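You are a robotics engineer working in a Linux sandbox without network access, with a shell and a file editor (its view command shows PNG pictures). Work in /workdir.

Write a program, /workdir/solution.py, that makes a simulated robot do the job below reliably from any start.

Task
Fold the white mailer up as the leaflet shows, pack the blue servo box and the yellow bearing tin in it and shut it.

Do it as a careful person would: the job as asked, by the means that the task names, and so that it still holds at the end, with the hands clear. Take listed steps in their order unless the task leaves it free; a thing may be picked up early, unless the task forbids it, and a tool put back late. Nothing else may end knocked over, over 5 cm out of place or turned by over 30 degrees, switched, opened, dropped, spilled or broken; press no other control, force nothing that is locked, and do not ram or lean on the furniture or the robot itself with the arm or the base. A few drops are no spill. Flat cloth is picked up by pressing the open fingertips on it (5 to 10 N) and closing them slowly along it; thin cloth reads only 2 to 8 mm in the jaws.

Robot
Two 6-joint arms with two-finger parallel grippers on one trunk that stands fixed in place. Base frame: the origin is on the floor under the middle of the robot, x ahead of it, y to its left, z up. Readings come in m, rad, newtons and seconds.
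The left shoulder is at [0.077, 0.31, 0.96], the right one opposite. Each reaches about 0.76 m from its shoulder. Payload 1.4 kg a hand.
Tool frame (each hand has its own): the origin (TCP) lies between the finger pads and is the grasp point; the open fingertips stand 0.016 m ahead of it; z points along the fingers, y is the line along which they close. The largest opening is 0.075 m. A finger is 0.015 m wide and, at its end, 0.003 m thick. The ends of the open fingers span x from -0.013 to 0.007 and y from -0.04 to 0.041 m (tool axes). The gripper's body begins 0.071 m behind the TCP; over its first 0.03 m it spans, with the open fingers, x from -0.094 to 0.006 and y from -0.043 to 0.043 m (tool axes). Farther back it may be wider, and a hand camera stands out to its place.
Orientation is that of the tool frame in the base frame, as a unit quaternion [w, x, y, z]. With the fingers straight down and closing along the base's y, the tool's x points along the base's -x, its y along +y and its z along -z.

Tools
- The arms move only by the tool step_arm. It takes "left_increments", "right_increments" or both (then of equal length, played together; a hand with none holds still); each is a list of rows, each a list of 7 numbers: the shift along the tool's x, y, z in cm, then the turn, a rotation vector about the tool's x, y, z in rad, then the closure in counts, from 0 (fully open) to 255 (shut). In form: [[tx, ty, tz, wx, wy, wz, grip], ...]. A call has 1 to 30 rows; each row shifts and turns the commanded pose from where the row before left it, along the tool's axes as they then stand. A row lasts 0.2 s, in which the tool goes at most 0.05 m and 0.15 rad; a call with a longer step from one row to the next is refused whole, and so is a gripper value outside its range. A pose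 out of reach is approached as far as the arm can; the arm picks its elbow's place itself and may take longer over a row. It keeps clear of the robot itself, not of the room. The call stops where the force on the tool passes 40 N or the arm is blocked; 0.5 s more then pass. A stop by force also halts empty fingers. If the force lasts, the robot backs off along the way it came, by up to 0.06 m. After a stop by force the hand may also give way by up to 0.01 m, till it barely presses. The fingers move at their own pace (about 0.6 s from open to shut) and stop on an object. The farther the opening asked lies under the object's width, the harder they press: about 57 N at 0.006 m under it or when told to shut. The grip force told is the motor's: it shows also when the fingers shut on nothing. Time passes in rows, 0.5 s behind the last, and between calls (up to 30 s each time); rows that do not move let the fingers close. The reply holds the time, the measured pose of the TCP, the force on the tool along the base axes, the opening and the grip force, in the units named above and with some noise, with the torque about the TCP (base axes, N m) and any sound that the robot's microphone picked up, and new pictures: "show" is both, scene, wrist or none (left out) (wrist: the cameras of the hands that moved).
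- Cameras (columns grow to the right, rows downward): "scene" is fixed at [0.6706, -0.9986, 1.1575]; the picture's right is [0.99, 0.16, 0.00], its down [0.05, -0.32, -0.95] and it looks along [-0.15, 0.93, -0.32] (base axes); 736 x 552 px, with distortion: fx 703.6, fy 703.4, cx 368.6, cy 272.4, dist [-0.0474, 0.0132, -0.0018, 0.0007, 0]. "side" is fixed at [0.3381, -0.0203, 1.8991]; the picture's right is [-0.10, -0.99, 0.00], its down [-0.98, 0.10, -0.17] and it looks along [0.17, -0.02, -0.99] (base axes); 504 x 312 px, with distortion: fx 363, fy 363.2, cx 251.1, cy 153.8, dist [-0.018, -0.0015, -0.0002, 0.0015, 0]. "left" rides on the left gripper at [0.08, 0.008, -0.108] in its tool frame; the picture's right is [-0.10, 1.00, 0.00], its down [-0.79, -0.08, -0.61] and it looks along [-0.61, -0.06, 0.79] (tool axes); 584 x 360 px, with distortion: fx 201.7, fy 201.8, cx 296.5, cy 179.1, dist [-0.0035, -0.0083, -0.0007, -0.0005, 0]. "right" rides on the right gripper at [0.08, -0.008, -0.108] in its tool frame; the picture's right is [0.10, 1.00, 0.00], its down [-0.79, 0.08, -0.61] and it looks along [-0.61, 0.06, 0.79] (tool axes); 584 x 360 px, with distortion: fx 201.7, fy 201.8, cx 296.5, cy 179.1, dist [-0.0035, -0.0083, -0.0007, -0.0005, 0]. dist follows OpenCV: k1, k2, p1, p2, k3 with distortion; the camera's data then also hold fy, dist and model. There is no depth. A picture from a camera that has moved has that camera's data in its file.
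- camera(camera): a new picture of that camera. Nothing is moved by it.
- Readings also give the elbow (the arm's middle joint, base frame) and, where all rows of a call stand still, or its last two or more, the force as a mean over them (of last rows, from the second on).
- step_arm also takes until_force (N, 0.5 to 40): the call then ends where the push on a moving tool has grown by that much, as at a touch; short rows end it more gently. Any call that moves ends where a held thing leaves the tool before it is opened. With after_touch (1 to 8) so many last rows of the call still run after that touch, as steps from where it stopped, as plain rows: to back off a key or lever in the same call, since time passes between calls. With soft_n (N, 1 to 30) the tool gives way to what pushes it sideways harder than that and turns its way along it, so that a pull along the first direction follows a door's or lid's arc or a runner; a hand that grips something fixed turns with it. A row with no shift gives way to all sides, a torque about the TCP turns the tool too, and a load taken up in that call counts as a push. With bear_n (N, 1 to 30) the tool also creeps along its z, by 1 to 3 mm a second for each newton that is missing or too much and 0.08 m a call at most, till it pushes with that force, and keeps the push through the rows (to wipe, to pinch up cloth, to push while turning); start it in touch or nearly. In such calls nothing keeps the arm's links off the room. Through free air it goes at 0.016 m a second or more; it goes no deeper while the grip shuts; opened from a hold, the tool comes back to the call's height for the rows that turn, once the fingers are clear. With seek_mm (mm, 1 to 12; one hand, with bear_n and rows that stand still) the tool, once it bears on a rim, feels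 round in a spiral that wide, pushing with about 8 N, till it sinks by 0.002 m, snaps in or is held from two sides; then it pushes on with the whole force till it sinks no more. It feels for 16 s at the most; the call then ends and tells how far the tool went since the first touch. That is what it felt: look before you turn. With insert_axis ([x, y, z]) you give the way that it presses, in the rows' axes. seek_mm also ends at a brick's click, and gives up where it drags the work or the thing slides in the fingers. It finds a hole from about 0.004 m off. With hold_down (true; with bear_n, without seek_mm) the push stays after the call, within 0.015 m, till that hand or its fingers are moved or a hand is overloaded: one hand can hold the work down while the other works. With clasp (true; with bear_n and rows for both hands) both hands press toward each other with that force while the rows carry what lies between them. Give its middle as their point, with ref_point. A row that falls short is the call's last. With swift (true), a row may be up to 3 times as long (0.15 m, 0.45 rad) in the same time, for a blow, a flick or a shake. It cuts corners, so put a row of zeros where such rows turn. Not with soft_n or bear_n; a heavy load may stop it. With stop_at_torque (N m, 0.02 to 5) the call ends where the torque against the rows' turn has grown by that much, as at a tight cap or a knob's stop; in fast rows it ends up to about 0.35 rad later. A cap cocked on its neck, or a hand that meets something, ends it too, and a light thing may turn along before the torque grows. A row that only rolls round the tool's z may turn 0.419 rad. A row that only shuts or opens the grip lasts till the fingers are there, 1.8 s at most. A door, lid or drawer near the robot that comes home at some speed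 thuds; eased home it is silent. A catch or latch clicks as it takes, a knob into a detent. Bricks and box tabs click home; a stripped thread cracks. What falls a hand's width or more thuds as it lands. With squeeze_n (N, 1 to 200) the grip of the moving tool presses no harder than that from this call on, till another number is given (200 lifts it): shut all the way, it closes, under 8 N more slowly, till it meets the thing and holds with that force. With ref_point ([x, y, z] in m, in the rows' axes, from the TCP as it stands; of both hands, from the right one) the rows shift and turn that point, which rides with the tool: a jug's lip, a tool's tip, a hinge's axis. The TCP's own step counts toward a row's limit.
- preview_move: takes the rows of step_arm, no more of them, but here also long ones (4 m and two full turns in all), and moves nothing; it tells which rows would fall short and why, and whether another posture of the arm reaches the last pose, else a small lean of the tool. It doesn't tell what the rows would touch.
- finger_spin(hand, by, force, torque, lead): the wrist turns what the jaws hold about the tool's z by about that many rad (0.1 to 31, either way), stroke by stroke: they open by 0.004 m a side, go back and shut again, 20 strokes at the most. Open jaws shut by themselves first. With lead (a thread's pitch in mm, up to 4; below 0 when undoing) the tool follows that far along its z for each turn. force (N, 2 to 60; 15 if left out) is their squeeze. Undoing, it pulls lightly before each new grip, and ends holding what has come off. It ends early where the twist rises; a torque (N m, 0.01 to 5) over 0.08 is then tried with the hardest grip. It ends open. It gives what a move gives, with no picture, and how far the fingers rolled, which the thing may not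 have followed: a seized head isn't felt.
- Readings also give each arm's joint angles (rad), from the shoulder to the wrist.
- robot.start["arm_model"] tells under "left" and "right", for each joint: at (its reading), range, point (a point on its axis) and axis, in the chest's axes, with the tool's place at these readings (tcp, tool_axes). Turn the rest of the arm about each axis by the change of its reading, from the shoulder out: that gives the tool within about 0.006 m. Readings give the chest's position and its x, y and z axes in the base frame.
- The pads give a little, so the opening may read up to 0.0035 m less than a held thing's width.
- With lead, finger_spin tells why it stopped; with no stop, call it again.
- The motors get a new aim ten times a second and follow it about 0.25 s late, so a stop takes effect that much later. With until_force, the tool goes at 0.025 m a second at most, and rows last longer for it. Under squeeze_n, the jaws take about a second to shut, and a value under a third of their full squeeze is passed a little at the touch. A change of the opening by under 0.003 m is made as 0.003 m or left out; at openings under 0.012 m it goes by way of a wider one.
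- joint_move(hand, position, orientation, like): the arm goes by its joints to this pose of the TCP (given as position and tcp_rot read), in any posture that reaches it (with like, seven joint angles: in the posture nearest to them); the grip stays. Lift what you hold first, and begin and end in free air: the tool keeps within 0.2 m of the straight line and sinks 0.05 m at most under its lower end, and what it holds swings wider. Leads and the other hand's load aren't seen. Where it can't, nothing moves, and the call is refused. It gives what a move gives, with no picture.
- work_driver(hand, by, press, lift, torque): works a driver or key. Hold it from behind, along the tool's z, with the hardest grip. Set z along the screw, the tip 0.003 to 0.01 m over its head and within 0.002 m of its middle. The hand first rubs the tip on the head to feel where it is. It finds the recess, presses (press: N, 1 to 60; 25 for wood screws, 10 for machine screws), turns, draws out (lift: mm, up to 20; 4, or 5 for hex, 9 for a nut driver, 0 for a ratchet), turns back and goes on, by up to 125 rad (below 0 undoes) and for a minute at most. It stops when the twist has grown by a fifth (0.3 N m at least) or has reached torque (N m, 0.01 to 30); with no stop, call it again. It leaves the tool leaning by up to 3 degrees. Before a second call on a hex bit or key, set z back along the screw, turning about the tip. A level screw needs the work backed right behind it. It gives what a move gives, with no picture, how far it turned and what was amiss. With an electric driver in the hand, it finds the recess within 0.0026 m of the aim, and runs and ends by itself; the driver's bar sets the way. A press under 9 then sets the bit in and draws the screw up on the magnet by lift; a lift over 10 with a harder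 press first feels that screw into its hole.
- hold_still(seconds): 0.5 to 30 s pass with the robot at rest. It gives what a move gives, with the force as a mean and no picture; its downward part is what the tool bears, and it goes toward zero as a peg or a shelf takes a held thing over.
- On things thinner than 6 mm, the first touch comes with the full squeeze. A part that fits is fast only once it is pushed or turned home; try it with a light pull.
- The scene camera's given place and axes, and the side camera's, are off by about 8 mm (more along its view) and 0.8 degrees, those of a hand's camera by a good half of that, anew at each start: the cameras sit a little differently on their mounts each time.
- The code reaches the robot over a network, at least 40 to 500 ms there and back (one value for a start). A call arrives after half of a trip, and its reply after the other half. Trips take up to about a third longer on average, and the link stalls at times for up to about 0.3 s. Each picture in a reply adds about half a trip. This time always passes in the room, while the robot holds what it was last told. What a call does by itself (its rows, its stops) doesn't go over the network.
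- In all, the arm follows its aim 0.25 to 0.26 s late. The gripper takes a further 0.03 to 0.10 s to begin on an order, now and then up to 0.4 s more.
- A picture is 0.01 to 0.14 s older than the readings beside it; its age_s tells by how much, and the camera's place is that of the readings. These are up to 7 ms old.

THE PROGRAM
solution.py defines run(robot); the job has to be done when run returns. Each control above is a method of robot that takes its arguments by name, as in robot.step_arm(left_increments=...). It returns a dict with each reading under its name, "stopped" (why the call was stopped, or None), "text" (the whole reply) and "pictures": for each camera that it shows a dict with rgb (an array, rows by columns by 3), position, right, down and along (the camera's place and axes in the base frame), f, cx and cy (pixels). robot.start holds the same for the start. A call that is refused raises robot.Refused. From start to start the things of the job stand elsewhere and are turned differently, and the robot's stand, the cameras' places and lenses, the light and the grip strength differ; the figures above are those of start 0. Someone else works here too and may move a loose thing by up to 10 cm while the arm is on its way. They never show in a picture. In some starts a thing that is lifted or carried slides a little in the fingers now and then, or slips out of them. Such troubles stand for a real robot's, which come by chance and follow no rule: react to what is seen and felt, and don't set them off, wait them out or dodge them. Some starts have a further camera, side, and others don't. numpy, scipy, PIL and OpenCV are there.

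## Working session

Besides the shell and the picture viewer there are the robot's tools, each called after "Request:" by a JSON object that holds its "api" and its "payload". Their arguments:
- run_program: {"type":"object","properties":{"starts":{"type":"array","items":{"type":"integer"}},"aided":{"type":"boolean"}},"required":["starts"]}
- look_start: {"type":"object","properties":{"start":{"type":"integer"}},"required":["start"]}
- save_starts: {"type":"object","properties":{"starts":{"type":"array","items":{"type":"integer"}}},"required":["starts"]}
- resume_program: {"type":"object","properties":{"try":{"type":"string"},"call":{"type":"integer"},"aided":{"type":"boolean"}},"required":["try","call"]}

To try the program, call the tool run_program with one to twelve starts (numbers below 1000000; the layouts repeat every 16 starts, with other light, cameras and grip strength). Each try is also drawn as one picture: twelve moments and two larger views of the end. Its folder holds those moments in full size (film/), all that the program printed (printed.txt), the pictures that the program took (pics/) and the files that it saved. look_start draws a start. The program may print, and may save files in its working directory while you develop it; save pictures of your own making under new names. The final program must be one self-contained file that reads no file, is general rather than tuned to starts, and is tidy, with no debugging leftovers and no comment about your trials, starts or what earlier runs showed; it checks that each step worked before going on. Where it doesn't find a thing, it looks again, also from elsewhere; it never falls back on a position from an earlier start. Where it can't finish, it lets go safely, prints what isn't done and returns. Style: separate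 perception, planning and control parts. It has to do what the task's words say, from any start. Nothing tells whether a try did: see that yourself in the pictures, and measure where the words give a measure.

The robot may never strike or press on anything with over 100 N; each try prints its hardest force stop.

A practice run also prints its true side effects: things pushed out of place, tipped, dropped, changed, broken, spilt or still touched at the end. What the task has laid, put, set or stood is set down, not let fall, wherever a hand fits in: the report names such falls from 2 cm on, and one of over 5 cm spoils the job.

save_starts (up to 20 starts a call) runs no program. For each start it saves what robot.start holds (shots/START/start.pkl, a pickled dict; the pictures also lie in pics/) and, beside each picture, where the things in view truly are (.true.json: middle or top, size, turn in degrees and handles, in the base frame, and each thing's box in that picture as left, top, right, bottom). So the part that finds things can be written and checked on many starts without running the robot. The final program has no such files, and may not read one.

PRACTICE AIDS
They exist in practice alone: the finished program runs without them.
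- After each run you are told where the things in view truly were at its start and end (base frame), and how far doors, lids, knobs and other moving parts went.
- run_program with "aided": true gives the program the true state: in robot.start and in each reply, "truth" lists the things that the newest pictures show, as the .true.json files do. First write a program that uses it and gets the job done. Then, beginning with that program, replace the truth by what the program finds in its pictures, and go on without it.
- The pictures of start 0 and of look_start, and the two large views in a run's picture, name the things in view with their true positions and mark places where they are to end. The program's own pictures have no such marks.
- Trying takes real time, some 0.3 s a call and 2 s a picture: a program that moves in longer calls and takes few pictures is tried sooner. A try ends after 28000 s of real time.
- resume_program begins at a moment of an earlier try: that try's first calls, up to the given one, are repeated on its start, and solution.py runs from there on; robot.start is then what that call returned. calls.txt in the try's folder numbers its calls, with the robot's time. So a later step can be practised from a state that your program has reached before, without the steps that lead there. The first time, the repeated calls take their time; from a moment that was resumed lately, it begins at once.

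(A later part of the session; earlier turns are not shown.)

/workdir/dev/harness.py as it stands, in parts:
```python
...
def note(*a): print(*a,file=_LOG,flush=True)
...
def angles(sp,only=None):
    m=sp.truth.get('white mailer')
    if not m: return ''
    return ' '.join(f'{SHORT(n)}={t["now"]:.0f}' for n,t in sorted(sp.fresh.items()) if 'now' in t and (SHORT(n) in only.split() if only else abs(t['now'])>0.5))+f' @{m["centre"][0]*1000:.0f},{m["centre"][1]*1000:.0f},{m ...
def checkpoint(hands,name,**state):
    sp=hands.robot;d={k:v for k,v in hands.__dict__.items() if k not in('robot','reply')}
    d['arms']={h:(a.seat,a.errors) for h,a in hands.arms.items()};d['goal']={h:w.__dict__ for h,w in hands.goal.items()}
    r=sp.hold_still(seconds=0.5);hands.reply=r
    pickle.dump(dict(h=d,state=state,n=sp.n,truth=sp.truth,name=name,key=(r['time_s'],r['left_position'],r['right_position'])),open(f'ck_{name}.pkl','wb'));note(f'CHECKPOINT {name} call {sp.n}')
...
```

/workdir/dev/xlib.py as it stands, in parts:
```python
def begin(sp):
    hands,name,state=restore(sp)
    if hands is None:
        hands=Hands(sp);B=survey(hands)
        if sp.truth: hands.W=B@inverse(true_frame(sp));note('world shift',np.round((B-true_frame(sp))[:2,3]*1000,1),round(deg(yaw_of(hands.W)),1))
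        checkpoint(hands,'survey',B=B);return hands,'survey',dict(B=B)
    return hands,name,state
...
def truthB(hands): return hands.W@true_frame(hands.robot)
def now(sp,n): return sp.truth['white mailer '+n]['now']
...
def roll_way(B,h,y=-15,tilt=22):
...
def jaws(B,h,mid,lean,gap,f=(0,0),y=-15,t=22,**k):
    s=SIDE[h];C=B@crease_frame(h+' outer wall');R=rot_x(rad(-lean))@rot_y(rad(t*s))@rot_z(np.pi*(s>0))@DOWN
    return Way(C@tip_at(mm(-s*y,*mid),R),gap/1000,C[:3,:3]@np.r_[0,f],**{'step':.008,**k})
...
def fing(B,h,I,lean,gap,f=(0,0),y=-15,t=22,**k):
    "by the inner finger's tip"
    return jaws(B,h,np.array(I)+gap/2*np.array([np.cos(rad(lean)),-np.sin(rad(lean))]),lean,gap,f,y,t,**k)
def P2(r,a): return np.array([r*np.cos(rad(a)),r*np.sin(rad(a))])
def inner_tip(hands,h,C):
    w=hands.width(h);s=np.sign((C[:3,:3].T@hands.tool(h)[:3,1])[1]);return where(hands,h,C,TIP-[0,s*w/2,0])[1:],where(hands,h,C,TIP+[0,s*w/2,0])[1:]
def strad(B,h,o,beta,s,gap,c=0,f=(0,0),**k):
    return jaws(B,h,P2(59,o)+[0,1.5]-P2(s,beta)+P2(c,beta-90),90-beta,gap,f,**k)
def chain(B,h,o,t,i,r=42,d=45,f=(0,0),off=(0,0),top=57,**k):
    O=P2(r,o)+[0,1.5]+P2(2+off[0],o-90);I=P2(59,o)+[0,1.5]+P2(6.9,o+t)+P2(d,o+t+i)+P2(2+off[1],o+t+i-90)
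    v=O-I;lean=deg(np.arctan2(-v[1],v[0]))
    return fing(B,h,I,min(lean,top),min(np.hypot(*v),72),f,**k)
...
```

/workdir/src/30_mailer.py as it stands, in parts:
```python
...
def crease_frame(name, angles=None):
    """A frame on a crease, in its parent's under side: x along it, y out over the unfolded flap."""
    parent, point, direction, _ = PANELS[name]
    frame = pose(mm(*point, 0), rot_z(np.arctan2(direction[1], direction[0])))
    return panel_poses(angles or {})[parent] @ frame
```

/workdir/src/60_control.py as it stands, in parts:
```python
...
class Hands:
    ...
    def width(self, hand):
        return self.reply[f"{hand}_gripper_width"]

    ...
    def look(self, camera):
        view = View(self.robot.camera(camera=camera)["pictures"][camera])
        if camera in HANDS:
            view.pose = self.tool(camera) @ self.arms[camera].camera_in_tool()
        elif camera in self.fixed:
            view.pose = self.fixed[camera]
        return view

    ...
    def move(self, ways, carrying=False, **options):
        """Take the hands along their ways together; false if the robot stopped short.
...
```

```bash
cd /workdir; for r in 048 049 050 051 052 053 054 055; do echo == $r; sed 's/  */ /g;s/\[ /[/g' runs/${r}_start2/log.txt | cut -c1-130; done
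```

```text
== 048
resumed /workdir/runs/046_start2/ck_lears.pkl 0.0004
ear al90 r37 th140 BW=73 FW=69 RBE=-8 RFE=148 @397,4,-87
ear al-92 r41 th139 BW=70 FW=68 RBE=138 RFE=84 @397,4,-87
BW=70 FW=68 LBE=75 LFE=81 LLW=26 RFE=84 RIW=21 RWT=1 @397,4,-87
risen [8.6 105.5] [28.5 76.7] 35 0.1 BW=70 FW=68 LBE=81 LFE=81 LIW=34 LOW=70 LWT=8 RBE=78 RFE=84 @397,4,-87
back [67.3 57.8] [78.8 41.4] 20 0.1 BW=70 FW=68 LBE=75 LFE=81 LIW=23 LOW=36 LWT=2 RBE=78 RFE=84 @397,4,-87
CHECKPOINT raised call 119
on [68.4 57.5] [79.9 41.1] 20 0.0 BW=70 LBE=75 LFE=81 LIW=23 LOW=35 LWT=2 RBE=74 RFE=84 @397,3,-86
[94.4 2.7 63.5]
close [68.4 57.5] [79.9 41.1] 20 0.1 BW=75 LBE=75 LFE=81 LIW=23 LOW=35 LWT=2 RBE=75 RFE=85 @397,3,-86
[94.6 2. 61.5] 0.062
close [68.4 57.5] [79.9 41.1] 20 0.0 BW=82 LBE=75 LFE=81 LIW=23 LOW=35 LWT=2 RBE=74 RFE=86 @397,3,-86
[94.4 1.1 58. ] 0.0483
close [68.4 57.5] [79.9 41.1] 20 0.0 LBE=81 LFE=81 LIW=23 LOW=35 LWT=2 RBE=75 RFE=87 @397,3,-86
[94.6 -0. 54.2] 0.0377
CHECKPOINT earhold call 126
calls 126 real 52
== 049
resumed /workdir/runs/048_start2/ck_earhold.pkl 0.0009
LBE=88 LFE=82 LIW=23 LLW=26 LOW=35 LWT=2 RBE=75 RFE=90 RIW=21 RWT=1 @397,3,-86
risen [15.5 80.5] [38.7 48.1] 40 0.1 LBE=89 LFE=89 LIW=-14 LOW=81 LWT=-5 @398,2,-86 tilt 2
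(-3, 77) [2.3 73.7] [27.7 38.4] 44 0.1 LBE=89 LFE=89 LIW=-17 LOW=82 LWT=-7 @396,-5,-85 tilt 2
(-9, 75) [-1.3 67.7] [24.6 32.8] 44 0.1 LBE=89 LFE=89 LIW=-20 LOW=84 LWT=-9 @396,-8,-84
(-14, 70) [-5.4 61.3] [19.8 33.6] 38 0.1 LBE=89 LFE=89 LIW=-14 LOW=83 LWT=-9 @396,-12,-83
(-19, 64) [-9. 61.6] [16. 37.9] 34 0.0 FW=88 LBE=89 LFE=89 LIW=-12 LOW=84 LWT=-8 @397,-14,-83
(89, 80, 45) [-19.1 61.9] [8.7 47.8] 31 0.0 FW=88 LBE=90 LFE=90 LIW=-8 LOW=90 LWT=-3 @398,-18,-83
(89, 88, 55) [-8.7 34. ] [19.2 31.6] 28 0.0 FW=88 LBE=90 LFE=90 LIW=3 LOW=90 LWT=3 @397,-18,-83
(89, 90, 70) [-2. 26.5] [22.6 29.5] 25 0.0 BW=92 FW=88 LBE=90 LFE=90 LIW=4 LOW=90 LWT=3 @400,-28,-84
sq10 [6.4 21. ] [6.4 21. ] 0 23.3 BW=92 FW=88 LBE=90 LFE=89 LIW=6 LOW=87 LWT=3 @400,-28,-84
sq30 [6.3 20.9] [6.3 20.9] 0 23.1 BW=92 FW=88 LBE=90 LFE=89 LIW=6 LOW=87 LWT=3 @400,-28,-84
off [-10. 85.7] [20. 86.4] 30 0.0 BW=92 FW=86 LBE=90 LFE=88 LIW=6 LOW=83 LWT=3 @399,-28,-84
CHECKPOINT lside call 140
calls 140 real 33
== 050
resumed /workdir/runs/048_start2/ck_raised.pkl 0.0003
BW=70 LBE=75 LFE=81 LIW=23 LOW=35 LWT=2 RBE=74 RFE=84 RIW=21 RWT=1 @397,3,-86
risen [7.8 81.8] [30.5 49.2] 40 0.2 LBE=86 LFE=87 LIW=23 LLW=26 LOW=82 LWT=3 @397,3,-86
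closed 28 [7.8 81.8] [30.5 49.2] 40 0.1 LBE=89 LFE=89 LIW=25 LLW=1 LOW=82 LWT=3 @397,3,-86
(-3, 77) [-3.5 82.6] [21. 46.4] 44 0.0 LBE=89 LFE=89 LIW=33 LLW=-5 LOW=86 LWT=7 @397,3,-86
(-9, 75) [-10.8 80.5] [12.3 46.6] 41 0.8 LBE=90 LFE=90 LIW=39 LLW=-5 LOW=90 LWT=10 @397,3,-86
(-14, 70) [-13.9 78. ] [9.9 48.4] 38 0.7 LBE=90 LFE=90 LIW=47 LLW=-5 LOW=90 LWT=14 @397,3,-86
(-19, 64) [-17.5 72.6] [6.4 48. ] 34 1.2 LBE=90 LFE=90 LIW=60 LLW=-4 LOW=90 LWT=24 @397,3,-86
closed 16 [-18.1 71.2] [6. 46.8] 34 1.6 LBE=90 LFE=90 LIW=63 LLW=-3 LOW=90 LWT=26 @397,3,-86
(89, 80, 45) [-26. 59.7] [2.4 45.4] 32 0.5 LBE=90 LFE=90 LIW=89 LLW=-3 LOW=90 LWT=28 @397,3,-86
(89, 88, 55) [-27.7 43.9] [0.8 39.6] 29 0.7 FW=90 LBE=90 LFE=90 LIW=116 LOW=90 LWT=24 @397,3,-86
(89, 90, 70) [-21.4 31.5] [1.5 33. ] 23 0.8 FW=90 LBE=90 LFE=90 LIW=134 LOW=90 LWT=23 @397,3,-86
sq10 [-17.2 31.1] [1.3 30.8] 18 7.9 FW=90 LBE=90 LFE=90 LIW=133 LOW=90 LWT=28 @397,3,-86
sq30 [-12.9 30.7] [0.6 30.6] 14 26.4 FW=90 LBE=90 LFE=90 LIW=130 LOW=91 LWT=38 @397,3,-86
off [-18.5 85.9] [11.7 85.7] 30 0.0 LBE=89 LFE=89 LIW=102 LLW=-3 LOW=87 LWT=24 @397,3,-86 tilt 1
CHECKPOINT lside call 135
calls 135 real 45
== 051
resumed /workdir/runs/050_start2/ck_lside.pkl 0.0007
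over [-37.5 48. ] [10.6 43.2] 48 0.0 [2. 2.] FW=90 LBE=89 LFE=89 LIW=101 LOW=87 LWT=24 @397,3,-86
sq [-20.2 40. ] [2.8 39.4] 23 3.3 [-1. 0.] FW=90 LBE=90 LFE=90 LIW=128 LOW=89 LWT=22 @397,3,-86
8 [-14.9 38.5] [0.1 38.3] 15 8.8 [-0. 11.] FW=90 LBE=90 LFE=90 LIW=132 LOW=90 LWT=32 @397,3,-86
15 [-14.3 27.5] [0.4 27.3] 15 7.0 [-1. 13.] FW=90 LBE=90 LFE=90 LIW=128 LOW=90 LWT=43 @397,3,-86
22 [-12. 9.8] [0.5 9.5] 12 8.8 [-4. 11.] FW=90 LBE=90 LFE=90 LIW=124 LOW=90 LWT=51 @397,3,-86
28 [-11.8 9.1] [0.7 8.8] 12 8.8 [-4. 21.] FW=90 LBE=90 LFE=90 LIW=123 LOW=90 LWT=52 @397,3,-86
sq25 [-9.6 9. ] [0.7 8.8] 10 20.6 [-2. 23.] FW=90 LBE=90 LFE=90 LIW=123 LOW=90 LWT=55 @397,3,-86
off [-19. 87.8] [11.2 87.5] 30 0.1 [0. -1.] LBE=90 LFE=90 LIW=82 LLW=-2 LOW=90 LWT=40 @397,4,-86 tilt 3
CHECKPOINT lside2 call 147
calls 147 real 18
== 052
resumed /workdir/runs/050_start2/ck_lside.pkl 0.0007
on [-0.5 70. ] [-0.5 70. ] 0 17.4 [0. 2.] LBE=89 LFE=89 LIW=97 LLW=-2 LOW=86 LWT=23 @397,3,-86
(-1, -6) [-0.4 69.5] [-0.4 69.5] 0 18.0 [2. 8.] LBE=89 LFE=89 LIW=96 LLW=-3 LOW=86 LWT=23 @397,3,-86
(-2, -12) [-0.9 70.1] [-0.9 70.1] 0 17.1 [3. 15.] LBE=89 LFE=89 LIW=96 LLW=-3 LOW=86 LWT=23 @397,3,-86
(-3, -18) [-1.1 70.9] [-1.1 70.9] 0 17.5 [4. 22.] LBE=89 LFE=89 LIW=92 LLW=-3 LOW=86 LWT=25 @397,3,-86
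(-3, -25) [0.1 67.3] [0.1 67.3] 0 17.1 [2. 28.] LBE=89 LFE=89 LIW=84 LLW=-3 LOW=86 LWT=30 @397,3,-86
(-3, -32) [-0.1 67.3] [-0.1 67.3] 0 16.9 [2. 36.] LBE=89 LFE=89 LIW=67 LLW=-3 LOW=84 LWT=45 @397,3,-86
off [-4.2 90.4] [-4.2 90.4] 0 17.2 [0. -2.] LBE=89 LFE=89 LIW=57 LLW=5 LOW=82 LWT=61 @397,3,-86
CHECKPOINT lside2 call 145
calls 145 real 15
== 053
resumed /workdir/runs/048_start2/ck_raised.pkl 0.0003
BW=70 LBE=75 LFE=81 LIW=23 LOW=35 LWT=2 RBE=73 RFE=83 RIW=21 RWT=1 @397,3,-86
in [28.3 41.2] [62.2 19.4] 40 0.2 [0. 2.] BW=70 LBE=75 LFE=81 LIW=22 LOW=32 LWT=1 @397,3,-86
sq [38.2 40.9] [43.5 39.4] 6 27.2 [2. 4.] LBE=75 LFE=81 LIW=7 LLW=26 LOW=44 LWT=28 @397,3,-86
(35, 95) [36. 43.7] [42. 43.9] 6 28.7 [0. 9.] LBE=75 LFE=81 LIW=4 LLW=26 LOW=48 LWT=47 @397,3,-86
(28, 105) [44. 33.1] [51.3 34.8] 8 27.9 [2. 7.] LBE=75 LFE=81 LIW=4 LLW=26 LOW=32 LWT=74 @397,3,-86
(22, 117) [54.8 23.4] [57.5 24.7] 3 22.6 [3. 3.] BW=70 LBE=75 LFE=81 LIW=17 LOW=17 LWT=85 @397,3,-86
off [36.8 107.9] [71.8 108. ] 35 0.1 [-0. -2.] LBE=75 LFE=81 LIW=18 LLW=26 LOW=24 LWT=47 @397,3,-86
CHECKPOINT prefold call 128
out [67.1 85. ] [107.2 25. ] 72 0.0 [-0. 3.] BW=70 LBE=75 LFE=81 LIW=18 LOW=24 LWT=47 @397,3,-86
(45, 48, 18) [28. 93.7] [61.8 41.5] 62 0.1 [1. -2.] LBE=75 LFE=81 LIW=19 LLW=26 LOW=41 LWT=54 @397,3,-86
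(60, 52, 22) [-2.7 94.7] [31.3 42.6] 62 0.0 [1. 2.] LBE=75 LFE=81 LIW=21 LLW=26 LOW=55 LWT=60 @397,3,-86
(75, 55, 25) [-26.4 87.1] [14.8 44.6] 59 0.4 [2. -2.] LBE=83 LFE=84 LIW=22 LLW=26 LOW=74 LWT=59 @397,3,-86
(82, 55, 25) [-37.5 82.4] [8.7 45.2] 59 0.5 [3. -1.] FW=73 LBE=86 LFE=86 LIW=21 LOW=82 LWT=59 @397,3,-86
closed [-37.1 82.3] [9.5 45.2] 60 0.4 [1. -3.] LBE=89 LFE=89 LIW=21 LLW=6 LOW=80 LWT=60 @397,3,-86
(88, 58, 28) [-43.8 72.3] [7.8 43.4] 59 0.3 [5. 4.] LBE=89 LFE=89 LIW=29 LLW=-3 LOW=81 LWT=65 @397,3,-86
(89, 70, 45) [-42.2 50.8] [5.4 42.6] 48 0.5 [5. 4.] FW=90 LBE=89 LFE=89 LIW=37 LLW=8 LOW=84 LWT=81 @397,3,-86
(89, 80, 55) [-32.9 40.7] [5.3 41.3] 38 1.6 [4. 5.] FW=89 LBE=89 LFE=89 LIW=67 LLW=8 LOW=86 LWT=69 @397,3,-86
(89, 85, 70) [-22.8 32.6] [3.7 34. ] 26 2.9 [3. 3.] FW=89 LBE=89 LFE=89 LIW=83 LOW=88 LWT=73 @397,3,-86
sq10 [-12.8 29.7] [1.9 29.5] 15 10.0 [-2. 2.] FW=89 LBE=90 LFE=90 LIW=96 LOW=89 LWT=75 @397,3,-86
sq20 [-13.7 31.2] [-0.2 30.9] 14 16.3 [2. 17.] FW=89 LBE=90 LFE=90 LIW=99 LOW=89 LWT=73 @397,3,-86
off [-18. 86.5] [12.2 86.5] 30 0.0 [-1. -2.] LBE=89 LFE=88 LIW=59 LLW=8 LOW=68 LWT=52 @397,3,-86
CHECKPOINT lside call 145
calls 145 real 57
== 054
resumed /workdir/runs/053_start2/ck_prefold.pkl 0.0007
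82 [-37.1 82.4] [9.8 44.8] 60 1.1 [1. -2.] FW=73 LBE=86 LFE=86 LIW=22 LOW=80 LWT=60 @397,3,-86
closed [-36.6 81.9] [10.4 44.3] 60 0.3 [2. -2.] LBE=89 LFE=89 LIW=22 LLW=7 LOW=79 LWT=62 @397,3,-86
(88, 58, 28) [-43.9 72.9] [8.6 43.5] 60 0.4 [5. 3.] LBE=89 LFE=89 LIW=30 LLW=-3 LOW=80 LWT=65 @397,3,-86
(89, 70, 45) [-40.7 50.6] [5.6 42.8] 47 1.1 [5. 4.] FW=89 LBE=89 LFE=89 LIW=38 LLW=8 LOW=83 LWT=80 @397,3,-86
(89, 80, 55) [-36.3 40. ] [6. 39.9] 42 2.1 [5. 7.] FW=89 LBE=89 LFE=89 LIW=64 LLW=8 LOW=85 LWT=69 @397,3,-86
(89, 85, 70) [-27.5 24.5] [5.3 27.5] 33 1.0 [3. 4.] FW=89 LBE=89 LFE=89 LIW=81 LOW=88 LWT=74 @397,3,-86
CHECKPOINT hooked call 136
8 [-14.3 16.7] [2.2 16.5] 16 6.5 [-1. 1.] FW=89 LBE=90 LFE=90 LIW=96 LOW=89 LWT=75 @397,3,-86
14 [-13.5 16.7] [2. 16.5] 16 10.3 [-1. 0.] FW=89 LBE=90 LFE=90 LIW=99 LOW=89 LWT=73 @397,3,-86
22 [-7.4 16.6] [1.6 16.6] 9 19.1 [-1. 0.] FW=89 LBE=90 LFE=90 LIW=111 LOW=90 LWT=69 @397,3,-86
32 [-7. 16.6] [1.5 16.6] 8 36.2 [-1. -1.] FW=89 LBE=90 LFE=90 LIW=111 LOW=90 LWT=69 @397,3,-86
45 [-8. 16.4] [0.5 16.4] 8 40.3 [-2. -0.] FW=89 LBE=90 LFE=90 LIW=111 LOW=90 LWT=69 @397,3,-86
off [-19.2 84.9] [10.3 84.7] 30 0.0 [1. -2.] LBE=89 LFE=89 LIW=74 LLW=8 LOW=86 LWT=59 @397,3,-86 tilt 1
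CHECKPOINT lside call 145
calls 145 real 32
== 055
resumed /workdir/runs/054_start2/ck_hooked.pkl 0.0006
26 [-7.4 22.1] [1.4 22. ] 9 25.8 [-2. 0.] FW=89 LBE=90 LFE=90 LIW=110 LOW=90 LWT=70 @397,3,-86
8 [-8.9 23.2] [-0.1 23.1] 9 26.6 [-1. 7.] FW=89 LBE=90 LFE=90 LIW=110 LOW=90 LWT=70 @397,3,-86
14 [-9. 23.9] [-0.2 23.8] 9 26.0 [0. 12.] FW=89 LBE=90 LFE=90 LIW=110 LOW=90 LWT=70 @397,3,-86
20 [-9.7 24.9] [-0.9 24.8] 9 26.3 [0. 19.] FW=89 LBE=90 LFE=90 LIW=110 LOW=90 LWT=70 @397,3,-86
26 [-8.6 23.6] [0.2 23.5] 9 26.4 [-3. 26.] FW=89 LBE=90 LFE=90 LIW=110 LOW=90 LWT=70 @397,3,-86
 #142 left hand out of reach, approached as far as the arm can: row 1 (row 1: the arm would meet the robot's body; short by 0.008 
32 [-2.2 12.6] [6.6 12.7] 9 26.0 [-2. 27.] FW=89 LBE=90 LFE=90 LIW=110 LOW=90 LWT=70 @397,3,-86
 #143 left hand out of reach, approached as far as the arm can: row 1 (row 1: the arm would meet the robot's body; short by 0.007 
36 [-2.1 12.6] [6.7 12.7] 9 26.4 [-3. 29.] FW=89 LBE=90 LFE=90 LIW=110 LOW=90 LWT=70 @397,3,-86
 #145 stopped in row 2 (left hand): the force on the tool passed its limit at 40 N 
off [-12.7 6. ] [17. 6.2] 30 0.1 [1. 3.] FW=84 LBE=89 LFE=89 LIW=94 LOW=88 LWT=66 @395,16,-88
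CHECKPOINT lside call 147
calls 147 real 13
```

```bash
cd /workdir; for r in 028 029 030 031 032 046 048 056 057 061; do echo == $r; awk '/^def main/{p=1} p' runs/${r}_start2/solution.py; done; for r in 032 046 056 057 061; do echo == $r; sed 's/  */ /g;s/\[ /[/g' runs/${r}_start2/log.txt | cut -c1-130; done
```

```text
== 028
def main(sp):
    hands,name,S=begin(sp);B=S['B'];C=B@crease_frame('back wall');Rb=B[:3,:3]
    on,off=hold_way(B,(70,-5),leaning(150,38,-90))
    def W(th,x=None,**k):
        u=min(th/60,1);R=Rb@leaning(10-10*u,55+17*u,-90)
        return Way(tip_at(round_crease(C,-125+12*u if x is None else x,124,th,-2+8*u),R),0,**k)
    R=Rb@leaning(10,55,-90)
    def U(x,z,f=(0,0,0),**k): return Way(tip_at(apply(B,mm(x,180,z))+UP*tip_drop(R),R),0,Rb@f,**k)
    hands.move({'right':on,'left':[U(-152,60),U(-152,25),U(-152,0,(0,0,-1.5),step=.008),U(-152,0,(0,0,-1.5))]});status(hands,B,'down',*HANDS)
    hands.move({'left':U(-123,0,(1.5,0,-1),step=.006,rest=1)});status(hands,B,'under','left')
    for ths in((8,20),(35,50),(65,80),(95,110)):
        hands.move({'left':[W(t,step=.015) for t in ths]});status(hands,B,ths[-1],'left')
    hands.look('scene')
    hands.move({'left':[W(t,step=.02) for t in(90,70,45)]});status(hands,B,'back','left')
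    on2,off2=hold_way(B,(150,-20),leaning(172,33,90))
    hands.move({'right':off+on2});status(hands,B,'hold2','right')
    for ths in((60,75,90,105),(120,135),(147,)):
        hands.move({'left':[W(t,step=.015) for t in ths]});status(hands,B,ths[-1],'left')
    hands.look('scene');hands.reply=sp.hold_still(seconds=4)
    hands.move({'left':[W(t,step=.02) for t in(130,110,90,72)]+[W(72,-200)]});status(hands,B,'free','left')
    hands.move({'right':off2});hands.look('scene')
    checkpoint(hands,'back',B=truthB(hands))
== 029
def main(sp):
    hands,name,S=begin(sp);B=S['B']
    for h,n,al,wd,sq,pr,be,flip in(('right','right lid wing',-.18,.0505,9,13,.003,1),('left','left lid wing',.18,.0505,20,22,.003,0),('right','right wall top',0,.0655,9,18,.002,1),('left','left wall top',0,.0655,20,22,.002,0)):
        B=truthB(hands);C=B@crease_frame(n);T=(10,20,30,40)
        w,e=first_free(hands.arms[h],(pinch_way(C,al,wd,t*(1 if flip else -1),flip,T,pr,be) for t in range(0,41,5)));note(n,sq,pr,round(e,1),round(deg(np.arccos(-w[0].tool[2,2]))))
        def st(tag): note(' ',tag,where(hands,h,C),round(hands.width(h)*1000,1),hands.reply[h+'_gripper_force'],angles(sp,' '.join(SHORT(k) for k in CREASES if k.startswith(n) or 'top' in n and k==h+' inner wall')))
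        hands.move({h:w[:4]});st('down')
        hands.move({h:w[4]},squeeze_n=sq);st('pinch')
        for k,t in enumerate(T): hands.move({h:w[5+k]});st(t)
        hands.move({h:w[-2:]});st('free')
        hands.move({h:park_pose(h)})
== 030
def main(sp):
    hands,name,S=begin(sp);B=truthB(hands)
    lift(hands,B,'left','left lid wing',.18,.0505)
    B=truthB(hands)
    on,off=hold_way(B,(70,-5),leaning(150,38,-90))
    R=leaning(10,50,-85)
    hands.move({'left':[W(B,(-165,180,70),R),W(B,(-160,180,30),R),W(B,(-155,180,9),R,step=.008),W(B,(-155,180,9),R,rest=1)],'right':on});status(hands,B,'ready',*HANDS)
    checkpoint(hands,'wing',B=B)
    for x in(-130,-115,-102): hands.move({'left':W(B,(x,180,9),R,step=.008)});status(hands,B,'in','left')
    for th,x,o in((10,-95,0),(20,-82,6),(40,-78,8),(70,-75,8),(105,-72,8)):
        R=leaning(10-10*min(th/60,1),50+10*min(th/60,1),-85)
        hands.move({'left':W(B,polar('back wall',x,124,th,o),R,step=.012)});status(hands,B,th,'left')
        if th in(20,105): hands.look('scene')
    checkpoint(hands,'b105',B=B)
== 031
def main(sp):
    hands,name,S=begin(sp)
    for h,n,al,wd in(('left','left lid wing',.178,.0505),('left','front wall',.05,.06),('left','left wall top',0,.0655),('right','right wall top',0,.0655)):
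        lift(hands,truthB(hands),h,n,al,wd)
        if n!='left lid wing' and n!='front wall': hands.move({h:park_pose(h)})
        else: hands.move({h:pose((0,0,.04))@hands.goal[h].tool})
    hands.look('scene');note(angles(sp))
    checkpoint(hands,'scored',B=truthB(hands))
== 032
def main(sp):
    hands,name,S=begin(sp)
    lift(hands,'right','right wall top',0,.0655);hands.move({'right':park_pose('right')})
    for h,n,al,wd in(('left','left wall top',0,.0655),('left','front wall',.05,.06),('left','left lid wing',.178,.0505)):
        lift(hands,h,n,al,wd)
    hands.move({h:park_pose(h)})
    hands.look('scene');note(angles(sp))
    checkpoint(hands,'scored',B=truthB(hands))
== 046
def main(sp):
    hands,name,S=begin(sp)
    back_wall(hands);note(angles(sp));checkpoint(hands,'back')
    front_wall(hands);note(angles(sp));checkpoint(hands,'front');hands.look('scene')
    ears(hands,'left');checkpoint(hands,'lears')
== 048
def main(sp):
    hands,name,S=begin(sp);L='left';R='right';B=truthB(hands)
    leave(hands,R,B);on,off=holder(hands,L,B,(35,20),(165,35,-25),18);hands.move({L:on})
    ears(hands,R);B=truthB(hands);leave(hands,L,B)
    on,off=holder(hands,R,B,(35,10),(165,30,-25),18);hands.move({R:on})
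    B=truthB(hands);C=B@crease_frame('left outer wall')
    def st(t): note(t,*inner_tip(hands,L,C),round(hands.width(L)*1000),hands.reply['left_gripper_force'],angles(sp,'LOW LWT LIW FW BW LFE LBE RFE RBE'))
    enter,rise,over,home,off=roll_way(B,L)
    hands.move({L:enter+rise[:3]+[fing(B,L,P2(100,60),55,15,P2(.8,150),t=13),fing(B,L,P2(100,85),55,35,P2(.8,170),t=18)]},squeeze_n=12);st('risen')
    hands.move({L:[fing(B,L,P2(100,60),55,30,step=.02),fing(B,L,P2(88,40),55,20,step=.02)]});st('back')
    leave(hands,R,B);checkpoint(hands,'raised')
    B=truthB(hands);w=ear_hold(B,R)
    hands.move({R:w[:4]});st('on');note(where(hands,R,B))
    for k in w[4:]: hands.move({R:k});st('close');note(where(hands,R,B),hands.width(R))
    hands.look('right');hands.look('scene')
    checkpoint(hands,'earhold')
== 056
def main(sp):
    hands,name,S=begin(sp);L='left';R='right';B=truthB(hands);st=side_log(hands,L,B)
    hands.move({R:ear_hold(B,R)[:3]+[E_(B,R,72,rest=1)]});note(angles(sp))
    o=now(sp,L+' outer wall');K=dict(y=10,t=22)
    hands.move({L:[fing(B,L,P2(150,35),45,10,step=.02),strad(B,L,o,o+22,-78,40,step=.02,**K),strad(B,L,o,o+22,9,40,step=.012,**K)]},squeeze_n=25);st('in')
    checkpoint(hands,'in')
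    hands.move({L:[strad(B,L,o,o+35,8,25,**K),strad(B,L,o-3,o+48,6,25,**K),strad(B,L,o-3,o+48,5,0,rest=3,**K)]});st('sq')
    for oo,b,s,f,q in((24,92,2,2,25),(14,100,0,3,45),(6,108,-2,5,45),(2,116,-3,8,45),(2,122,-4,10,45)):
        hands.move({L:strad(B,L,oo,b,s,0,f=(0,-f),**K)},squeeze_n=q);st((oo,b))
    hands.look('scene')
    sp.hold_still(seconds=2)
    hands.move({L:[strad(B,L,8,105,-3,35,rest=2,**K),strad(B,L,15,100,-80,35,step=.02,**K)]});st('off')
    checkpoint(hands,'prefold')
== 057
def main(sp):
    hands,name,S=begin(sp);L='left';R='right';B=truthB(hands);st=side_log(hands,L,B)
    hands.move({L:[fing(B,L,(85,115),50,30,step=.02),chain(B,L,22,62,10,r=50,off=(10,15),step=.02)]},squeeze_n=10);st('out')
    for s,r,d,f,off in(((35,62,12),46,42,(-.3,0),(0,0)),((50,62,12),42,42,(-.5,0),(0,2)),((65,62,12),42,45,(-.8,0),(0,6)),((80,62,12),42,45,(-1,0),(0,8))):
        hands.move({L:chain(B,L,*s,r,d,f,off)});st(s)
    hands.move({R:[E_(B,R,g,rest=1) for g in(60,48,36,24)]});st('closed')
    checkpoint(hands,'upright')
    for s,r,d,f,off in(((90,62,12),42,45,(-3,0),(0,8)),((90,75,20),42,45,(-3,-.5),(0,0)),((90,85,35),38,42,(-3,-1.2),(0,0)),((90,88,52),30,45,(-2,-1.2),(0,0)),((90,88,70),20,48,(-1,-1),(0,0))):
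        hands.move({L:chain(B,L,*s,r,d,f,off)});st(s)
    for q in(8,14,22,32):
        hands.move({L:jaws(B,L,(-3.5,13),0,0,(0,0),rest=4)},squeeze_n=q);st(q)
    hands.move({L:roll_way(B,L)[-1]});st('off');hands.look('left')
    checkpoint(hands,'lside')
== 061
def main(sp):
    hands,name,S=begin(sp);L='left';R='right';B=truthB(hands);st0=side_log(hands,L,B)
    def st(t): st0(t);note('     ',*[now(sp,'left '+k) for k in('outer wall','wall top','inner wall')])
    hands.move({L:[chain(B,L,*s,r,d,f,off) for s,r,d,f,off in(((90,62,12),42,45,(-2,0),(0,8)),((90,80,20),42,45,(-2,-.5),(0,0)),((90,90,35),38,42,(-2,-1.2),(0,0)),((90,92,55),28,45,(-1,-1.2),(0,0)))]});st('hook')
    hands.move({R:[E_(B,R,44,2,rest=1),up(E_(B,R,60),.02,step=.01),up(E_(B,R,60),.06)]});st('free')
    hands.move({L:[chain(B,L,90,88,66,18,48,(0,-.5)),fing(B,L,(-23,10),0,26)]});st('low')
    checkpoint(hands,'low')
    for q in(8,14,22,32):
        hands.move({L:jaws(B,L,(-3.5 if q>14 else -7,10),0,0,(0,0),rest=4)},squeeze_n=q);st(q)
        if hands.width(L)<.011: break
    sp.hold_still(seconds=2);st('held')
    hands.move({L:jaws(B,L,(-3.5,10),0,12,rest=3)});st('loose')
    hands.move({L:jaws(B,L,(-12,12),0,45,rest=3)});st('open')
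    hands.move({L:jaws(B,L,(-15,85),0,60,step=.02)});st('off');hands.look('left')
    checkpoint(hands,'lside')
== 032
resumed /workdir/runs/027_start2/ck_P.pkl 0.0004
right wall top 0 1 False [1.3 17.5 24. ] 46.2 0.1 RIW=-1 RWT=1 @391,5,-86
 RIW=-1 RWT=1 @391,5,-86
right wall top 0 1 True [2.2 21.7 27.7] 52.5 7.7 RIW=43 RWT=5 @392,9,-86
 RIW=21 RWT=-0 @392,9,-86
left wall top 0 0 False [-1.7 19.7 25.2] 45.7 0.0 LIW=-0 LWT=1 @392,11,-86
 LIW=-0 LWT=1 @393,8,-86
left wall top 0 0 True [-1.5 23.4 29. ] 57.0 6.0 LIW=42 LWT=8 @394,8,-86
 LIW=21 LWT=-0 @395,4,-86
front wall 20 1 True [54.2 20.9 29.3] 54.5 9.9 FW=47 @394,4,-86
 FW=23 @394,4,-86
left lid wing -35 0 True [175.4 15.7 28.1] 44.7 11.8 LLW=48 @395,5,-86
 LLW=24 @395,5,-86
FW=23 LIW=20 RIW=21 @395,5,-86
CHECKPOINT scored call 69
calls 69 real 139
== 046
resumed /workdir/runs/032_start2/ck_scored.pkl 0.0008
up [-100.1 146.9 79.6] 41 BW=34 LBE=0 LLW=43 L=8 RBE=0 ROW=1 @397,5,-86 tilt 1
108 [-62.8 28.6 118.5] 103 BW=108 LBE=0 LLW=26 L=6 RBE=0 ROW=1 @401,4,-88
back [-59.7 143. 92.6] 46 BW=61 LBE=0 LLW=26 L=2 RBE=0 ROW=1 @401,4,-88
138 [-61.9 -27.6 88.6] 134 LBE=-0 LLW=26 L=5 RBE=-0 ROW=-0 @398,2,-88
slid [-36. 22.5 40.7] 131 BW=135 LBE=-2 LLW=26 L=1 RBE=-2 ROW=-0 @398,2,-88
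pressed [-36.3 16.4 36.6] 139 BW=142 LBE=-10 LLW=26 L=1 RBE=-10 ROW=-0 @398,2,-88
held [-36.3 16.4 36.6] 139 BW=147 LBE=-24 LLW=26 L=1 RBE=-24 ROW=-0 @398,2,-88
back [-60.1 106.1 115.8] 67 BW=85 LBE=-8 LLW=26 L=1 RBE=-8 ROW=-0 @396,2,-87
BW=85 FW=23 LBE=-8 LIW=20 LLW=26 L=1 RBE=-8 RFE=1 RIW=21 RWT=1 @396,2,-87
CHECKPOINT back call 88
fw al36 r43 th134 BW=84 FW=141 LFE=-12 @397,4,-86
held al36 r43 th134 BW=84 FW=144 LFE=-20 @397,4,-87
back al42 r52 th62 BW=84 FW=81 LFE=-6 @397,4,-87
BW=84 FW=81 LFE=-6 LLW=26 L=1 RBE=-8 RFE=-6 RIW=21 RWT=1 @397,4,-87
CHECKPOINT front call 94
ear al-93 r35 th139 BW=84 FW=73 LBE=-8 LFE=142 @397,4,-87
ear al97 r41 th137 BW=73 FW=73 LBE=133 LFE=81 @397,4,-87
BW=73 FW=73 LFE=81 LIW=20 LLW=26 RBE=-8 RFE=-6 RWT=1 @397,4,-87
CHECKPOINT lears call 103
calls 103 real 104
== 056
resumed /workdir/runs/048_start2/ck_raised.pkl 0.0003
BW=70 LBE=75 LFE=81 LIW=23 LOW=35 LWT=2 RBE=73 RFE=83 RIW=21 RWT=1 @397,3,-86
in [27.6 40.4] [61.5 18.7] 40 0.8 [1. 3.] LBE=75 LFE=81 LIW=23 LLW=26 LOW=31 LWT=2 @397,3,-86
CHECKPOINT in call 122
sq [38.8 39.1] [46.4 38. ] 8 19.7 [2. 4.] LBE=75 LFE=81 LIW=17 LLW=26 LOW=41 LWT=30 @397,3,-86
(24, 92) [44. 33.5] [50.5 33.4] 6 27.1 [2. 8.] LBE=75 LFE=81 LIW=3 LLW=26 LOW=33 LWT=60 @397,3,-86
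(14, 100) [47.6 27.6] [54. 28.5] 6 53.5 [1. 10.] LBE=75 LFE=81 LIW=-2 LLW=26 LOW=25 LWT=80 @397,3,-86
(6, 108) [56.2 9.1] [58.3 9.7] 2 54.2 [3. 6.] LBE=75 LFE=81 LIW=5 LLW=26 LOW=2 LWT=101 @397,2,-86
(2, 116) [55.3 7.7] [57.3 8.6] 2 53.9 [3. 9.] LBE=75 LFE=82 LIW=6 LLW=26 LOW=-0 LWT=109 @397,2,-86
(2, 122) [54.6 12.8] [56.5 14. ] 2 54.9 [4. 14.] LBE=81 LFE=90 LIW=7 LLW=26 LOW=6 LWT=109 @397,2,-86
off [27. 93.2] [61.7 99.5] 35 0.1 [-2. -3.] LBE=75 LFE=81 LIW=10 LLW=26 LOW=14 LWT=62 @397,2,-86
CHECKPOINT prefold call 132
calls 132 real 27
== 057
resumed /workdir/runs/056_start2/ck_prefold.pkl 0.0005
out [70.4 78.4] [108.8 20.1] 70 0.0 [0. 3.] BW=70 LBE=75 LFE=81 LIW=10 LOW=14 LWT=62 @397,3,-86
(35, 62, 12) [35.3 85.7] [66.7 37.2] 58 0.2 [0. -2.] LBE=75 LFE=81 LIW=12 LLW=26 LOW=26 LWT=74 @397,3,-86
(50, 62, 12) [17.7 91.4] [49.3 43. ] 58 0.3 [3. -0.] LBE=75 LFE=81 LIW=12 LLW=26 LOW=37 LWT=75 @397,3,-86
(65, 62, 12) [-7.7 111.8] [25. 57.4] 64 0.0 [6. 6.] LBE=80 LFE=81 LIW=11 LLW=26 LOW=67 LWT=63 @397,2,-86
(80, 62, 12) [-31.5 99.3] [7.7 48.9] 64 0.1 [2. 1.] LBE=87 LFE=88 LIW=10 LLW=26 LOW=84 LWT=57 @397,2,-86
closed [-30.8 97.5] [9. 47.4] 64 0.2 [1. 1.] LBE=89 LFE=89 LIW=8 LLW=2 LOW=82 LWT=57 @397,2,-86
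CHECKPOINT upright call 139
(90, 62, 12) [-41.7 86.9] [6.9 45.3] 64 1.5 [6. -1.] LBE=89 LFE=89 LIW=16 LLW=-4 LOW=82 LWT=61 @397,1,-86
(90, 75, 20) [-50.7 63.7] [3.2 46.9] 56 1.1 [7. 2.] FW=88 LBE=89 LFE=89 LIW=22 LLW=6 LOW=86 LWT=78 @397,1,-86 tilt 1
(90, 85, 35) [-43.6 46.8] [2.5 44.4] 46 1.9 [6. 4.] FW=88 LBE=89 LFE=89 LIW=26 LLW=6 LOW=87 LWT=92 @396,1,-86
(90, 88, 52) [-35.3 35.9] [2.9 40.1] 38 1.4 [4. 6.] FW=88 LBE=90 LFE=89 LIW=39 LOW=89 LWT=98 @396,0,-86
 #144 stopped in row 2 (left hand): the held thing left the tool
(90, 88, 70) [-20.3 33.4] [8.6 39. ] 30 1.7 [-0. 1.] FW=85 LBE=89 LFE=89 LIW=62 LOW=89 LWT=94 @395,4,-86
 #145 stopped in row 5 (left hand): the held thing left the tool
8 [-21. 18.2] [3.3 17.9] 24 9.5 [0. 0.] FW=85 LBE=90 LFE=89 LIW=67 LOW=89 LWT=95 @396,3,-86
14 [-20.3 17.9] [3.7 17.5] 24 9.2 [-2. 5.] FW=85 LBE=90 LFE=89 LIW=67 LOW=89 LWT=94 @396,3,-86
22 [-19.2 17.8] [3. 17.4] 22 17.6 [1. 6.] FW=85 LBE=90 LFE=89 LIW=75 LOW=89 LWT=89 @396,3,-87
32 [-16.8 17.9] [2.2 17.5] 19 28.8 [2. 7.] FW=85 LBE=90 LFE=90 LIW=88 LOW=90 LWT=79 @396,2,-87
off [-16.9 82.3] [13.1 82.2] 30 0.9 [0. -2.] FW=85 LBE=89 LFE=89 LIW=69 LOW=88 LWT=84 @391,20,-86 tilt 16
CHECKPOINT lside call 151
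calls 151 real 29
== 061
resumed /workdir/runs/057_start2/ck_upright.pkl 0.0006
hook [-28. 33.4] [5.8 39.7] 34 2.8 [4. 8.] FW=88 LBE=90 LFE=89 LIW=53 LOW=89 LWT=94 @397,1,-86
 88.9 93.8 53.4
free [-29.5 32.7] [4. 38.8] 34 1.4 [3. 5.] BW=87 FW=85 LBE=90 LFE=90 LIW=51 LLW=7 LOW=90 LWT=97 @402,1,-84
 90.4 96.6 51.3
low [-29.4 22.3] [-4.6 22. ] 25 5.2 [-1. 8.] BW=87 FW=86 LBE=90 LFE=90 LIW=61 LLW=7 LOW=90 LWT=98 @402,-5,-85
 90.2 98.0 60.8
CHECKPOINT low call 143
8 [-26.7 22.2] [-4.5 21.4] 22 6.5 [-2. 2.] BW=87 FW=85 LBE=89 LFE=89 LIW=69 LLW=7 LOW=89 LWT=93 @402,-6,-86
 89.0 93.2 69.0
14 [-26.1 22.1] [-4.6 21.3] 22 11.7 [0. 4.] BW=87 FW=85 LBE=89 LFE=89 LIW=71 LLW=7 LOW=89 LWT=92 @402,-6,-86
 88.9 91.5 71.4
22 [-23.9 22.3] [-4.9 21.4] 19 18.1 [-0. 4.] BW=86 FW=84 LBE=89 LFE=89 LIW=81 LLW=7 LOW=89 LWT=85 @402,-6,-86
 88.9 84.8 81.2
32 [-22.4 22.4] [-5.5 21.5] 17 27.8 [-0. 4.] BW=86 FW=84 LBE=89 LFE=89 LIW=88 LLW=7 LOW=89 LWT=80 @402,-7,-86
 88.9 80.0 88.3
held [-22.4 22.4] [-5.5 21.5] 17 27.8 [-0. 4.] BW=86 FW=84 LBE=89 LFE=89 LIW=95 LLW=7 LOW=89 LWT=76 @402,-7,-86
 89.1 76.0 94.6
loose [-19.9 22.2] [-5.9 21.5] 14 20.6 [-1. 5.] BW=86 FW=84 LBE=89 LFE=89 LIW=98 LLW=7 LOW=89 LWT=74 @402,-7,-86
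 89.2 73.8 98.4
open [-32.8 13.2] [12.2 13. ] 45 0.1 [1. 2.] BW=86 FW=84 LBE=89 LFE=89 LIW=99 LLW=7 LOW=89 LWT=74 @402,-7,-86
 89.2 73.6 98.6
off [-44.1 86.3] [15.9 86.3] 60 0.0 [-0. -0.] FW=84 LBE=89 LFE=89 LIW=99 LLW=7 LOW=89 LWT=74 @402,-7,-86
 89.2 73.6 98.6
CHECKPOINT lside call 153
calls 153 real 24
```

```bash
cd /workdir; cat >> dev/xlib.py <<'E'
def side_log(hands,L,B):
    sp=hands.robot;C=B@crease_frame(L+' outer wall');H=L[0].upper()
    def st(t):
        a=[now(sp,L+' '+k) for k in('outer wall','wall top','inner wall')]
        note(t,*np.round(inner_tip(hands,L,C)).astype(int),round(hands.width(L)*1000),round(hands.reply[L+'_gripper_force']),np.round(C[:3,:3].T@hands.reply[L+'_contact_force'])[1:].astype(int),'/'.join('%.0f'%v for v in a),angles(sp,f'FW BW {H}FE {H}BE'))
    return st
def first_raise(hands,L,B):
    st=side_log(hands,L,B);enter,rise,*_=roll_way(B,L)
    hands.move({L:enter+rise[:3]+[fing(B,L,P2(100,60),55,15,P2(.8,150),t=13),fing(B,L,P2(100,85),55,35,P2(.8,170),t=18)]},squeeze_n=12);st('risen')
    hands.move({L:[fing(B,L,P2(100,60),55,30,step=.02),fing(B,L,P2(88,40),55,20,step=.02)]});st('back')
def prefold(hands,L,B):
    sp=hands.robot;st=side_log(hands,L,B);o=now(sp,L+' outer wall');K=dict(y=10,t=22)
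    hands.move({L:[fing(B,L,P2(150,35),45,10,step=.02),strad(B,L,o,o+22,-78,40,step=.02,**K),strad(B,L,o,o+22,9,40,step=.012,**K)]},squeeze_n=25);st('in')
    hands.move({L:[strad(B,L,o,o+35,8,25,**K),strad(B,L,o-3,o+48,6,25,**K),strad(B,L,o-3,o+48,5,0,rest=3,**K)]});st('sq')
    for oo,b,s,f,q in((24,92,2,2,25),(14,100,0,3,45),(6,108,-2,5,45)):
        hands.move({L:strad(B,L,oo,b,s,0,f=(0,-f),**K)},squeeze_n=q);st((oo,b))
    sp.hold_still(seconds=1)
    hands.move({L:[strad(B,L,8,105,-3,35,rest=2,**K),strad(B,L,15,100,-80,35,step=.02,**K)]});st('off')
def second_raise(hands,L,B):
    st=side_log(hands,L,B)
    hands.move({L:[fing(B,L,(85,115),50,30,step=.02),chain(B,L,22,58,10,r=50,off=(10,15),step=.02)]},squeeze_n=10);st('out')
    for s,r,d,f,off in(((35,58,12),46,42,(-.3,0),(0,0)),((50,58,12),42,42,(-.5,0),(0,2)),((65,58,12),42,45,(-.8,0),(0,6)),((80,58,12),42,45,(-1,0),(0,8))):
        hands.move({L:chain(B,L,*s,r,d,f,off)});st(s)
def hook(hands,L,B):
    st=side_log(hands,L,B)
    for s,r,d,f,off in(((90,60,12),42,45,(-2,0),(0,8)),((90,75,22),42,45,(-2,-.5),(0,0)),((90,80,40),38,42,(-2,-1),(0,0)),((90,80,62),28,45,(-1,-1),(0,0)),((90,78,78),14,48,(0,-1),(0,0))):
        hands.move({L:chain(B,L,*s,r,d,f,off)});st(s)
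def click(hands,L,B):
    st=side_log(hands,L,B)
    for k in range(3):
        hands.move({L:[jaws(B,L,(-8,12),0,28,(0,-1),rest=1),jaws(B,L,(-3.5,12),0,0,(0,-1),rest=5)]},squeeze_n=200);st('full')
        hands.move({L:[jaws(B,L,(-3.5,12),0,15,rest=1),jaws(B,L,(-3.5,26),0,15,rest=1)]});st('loose')
        hands.move({L:jaws(B,L,(-3.5,26),0,0,(0,0),rest=8)},squeeze_n=7);st('light')
        hands.move({L:[jaws(B,L,(-3.5,18),0,0,(0,-5),step=.004),jaws(B,L,(-3.5,10),0,0,(0,-8),rest=2,step=.004)]});st('down')
        if 'click' in hands.reply['text']: return True
def grip_side(hands,L,B,f=12):
    hands.move({L:[jaws(B,L,(-10,95),0,45,step=.02),jaws(B,L,(-3.5,25),0,45,step=.012),jaws(B,L,(-3.5,25),0,0,rest=3),jaws(B,L,(-3.5,25),0,0,(0,-f))]},squeeze_n=200)
def off_side(hands,L,B):
    hands.move({L:[jaws(B,L,(-3.5,20),0,45,rest=3),jaws(B,L,(-8,90),0,45,step=.02)]})
E
cat > dev/x.py <<'E'
def main(sp):
    hands,name,S=begin(sp);L='left';R='right';B=truthB(hands)
    grip_side(hands,L,B);B=truthB(hands);note(angles(sp))
    first_raise(hands,R,B);checkpoint(hands,'rraised')
    prefold(hands,R,truthB(hands));second_raise(hands,R,truthB(hands));checkpoint(hands,'rup')
    hook(hands,R,truthB(hands));click(hands,R,truthB(hands))
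    B=truthB(hands);off_side(hands,R,B);off_side(hands,L,B);note(angles(sp));hands.look('right');hands.look('scene')
    checkpoint(hands,'sides')
E
dev/mk dev/x.py
```

```text
(no output)
```

Request:
{"api": "resume_program", "payload": {"try": "064_start2", "call": 193, "aided": true}}

```text
start 2: the program ran to its end; ended at 575 s after 40 calls; force stops 1, the hardest at 40 N; side effects: none; picture: runs/065_start2/film.png
truly, at the start (base frame, m): white mailer middle [0.41, 0.05, 0.741], turned -77.0 degrees; blue servo box middle [0.467, 0.336, 0.75], turned -33.0 degrees; white mailer inside top [0.414, 0.051, 0.743], turned -77.0 degrees; yellow bearing tin middle [0.488, -0.346, 0.748], turned 44.0 degrees; white mailer right front ear middle [0.354, -0.086, 0.741], turned to -0.0 degrees (shut 90.0, open 0.0); white mailer right outer wall middle [0.438, -0.075, 0.741], turned to -0.0 degrees (shut 90.0, open 0.0); white mailer right wall top middle [0.445, -0.107, 0.741], turned to 0.0 degrees (shut 90.0, open 0.0); white mailer right inner wall middle [0.453, -0.138, 0.741], turned to 0.0 degrees (shut 90.0, open 0.0); white mailer front wall middle [0.326, 0.031, 0.741], turned to 0.0 degrees (shut 90.0, open 0.0); white mailer right back ear middle [0.519, -0.048, 0.741], turned to 0.0 degrees (shut 90.0, open 0.0); white mailer back wall middle [0.494, 0.069, 0.741], turned to -0.0 degrees (shut 90.0, open 0.0); white mailer left front ear middle [0.301, 0.148, 0.741], turned to -0.0 degrees (shut 90.0, open 0.0); white mailer left outer wall middle [0.381, 0.175, 0.741], turned to -0.0 degrees (shut 90.0, open 0.0); white mailer right lid wing middle [0.601, -0.018, 0.741], turned to 0.0 degrees (shut 90.0, open 0.0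); white mailer left inner wall middle [0.367, 0.238, 0.741], turned to 0.0 degrees (shut 90.0, open 0.0); white mailer left wall top middle [0.374, 0.207, 0.741], turned to 0.0 degrees (shut 90.0, open 0.0)
truly, at the end (base frame, m): white mailer middle [0.412, 0.0, 0.741], turned -89.0 degrees; blue servo box middle [0.467, 0.336, 0.75], turned -33.0 degrees; white mailer inside top [0.416, 0.0, 0.743], turned -89.0 degrees; yellow bearing tin middle [0.488, -0.346, 0.748], turned 44.0 degrees; white mailer left wall top middle [0.411, 0.095, 0.801], turned to 83.3 degrees (shut 90.0, open 0.0); white mailer left front ear middle [0.38, 0.095, 0.769], turned to 89.5 degrees (shut 90.0, open 0.0); white mailer left inner wall middle [0.411, 0.092, 0.772], turned to 96.3 degrees (shut 90.0, open 0.0); white mailer left outer wall middle [0.411, 0.099, 0.771], turned to 89.6 degrees (shut 90.0, open 0.0); white mailer right front ear middle [0.382, -0.098, 0.769], turned to 84.0 degrees (shut 90.0, open 0.0); white mailer left lid wing middle [0.47, 0.109, 0.856], turned to 6.9 degrees (shut 90.0, open 0.0); white mailer right lid wing middle [0.475, -0.108, 0.856], turned to -1.4 degrees (shut 90.0, open 0.0); white mailer left back ear middle [0.443, 0.096, 0.771], turned to 89.5 degrees (shut 90.0, open 0.0); white mailer right back ear middle [0.446, -0.101, 0.771], turned to 74.6 degrees (shut 90.0, open 0.0); white mailer right outer wall middle [0.413, -0.128, 0.742], turned to 1.9 degrees (shut 90.0, open 0.0); white mailer right inner wall middle [0.414, -0.172, 0.772], turned to 69.1 degrees (shut 90.0, open 0.0); white mailer front wall middle [0.356, 0.0, 0.771], turned to 91.3 degrees (shut 90.0, open 0.0)
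truly, parts that move: white mailer right front ear turns from 90 (shut) to 0 (open) degrees: -0 at the start, -0 to 105.5 on the way, 84 at the end; white mailer right outer wall turns from 90 (shut) to 0 (open) degrees: -0 at the start, -0 to 17.3 on the way, 1.9 at the end; white mailer right wall top turns from 90 (shut) to 0 (open) degrees: 0 at the start, 0 to 15.2 on the way, 2.1 at the end; white mailer right inner wall turns from 90 (shut) to 0 (open) degrees: 0 at the start, 0 to 126.6 on the way, 69.1 at the end; white mailer front wall turns from 90 (shut) to 0 (open) degrees: 0 at the start, 0 to 91.3 on the way, 91.3 at the end; white mailer right back ear turns from 90 (shut) to 0 (open) degrees: 0 at the start, 0 to 74.6 on the way, 74.6 at the end; white mailer back wall turns from 90 (shut) to 0 (open) degrees: -0 at the start, -0 to 87.9 on the way, 87.8 at the end; white mailer left front ear turns from 90 (shut) to 0 (open) degrees: -0 at the start, -0 to 89.9 on the way, 89.5 at the end
```

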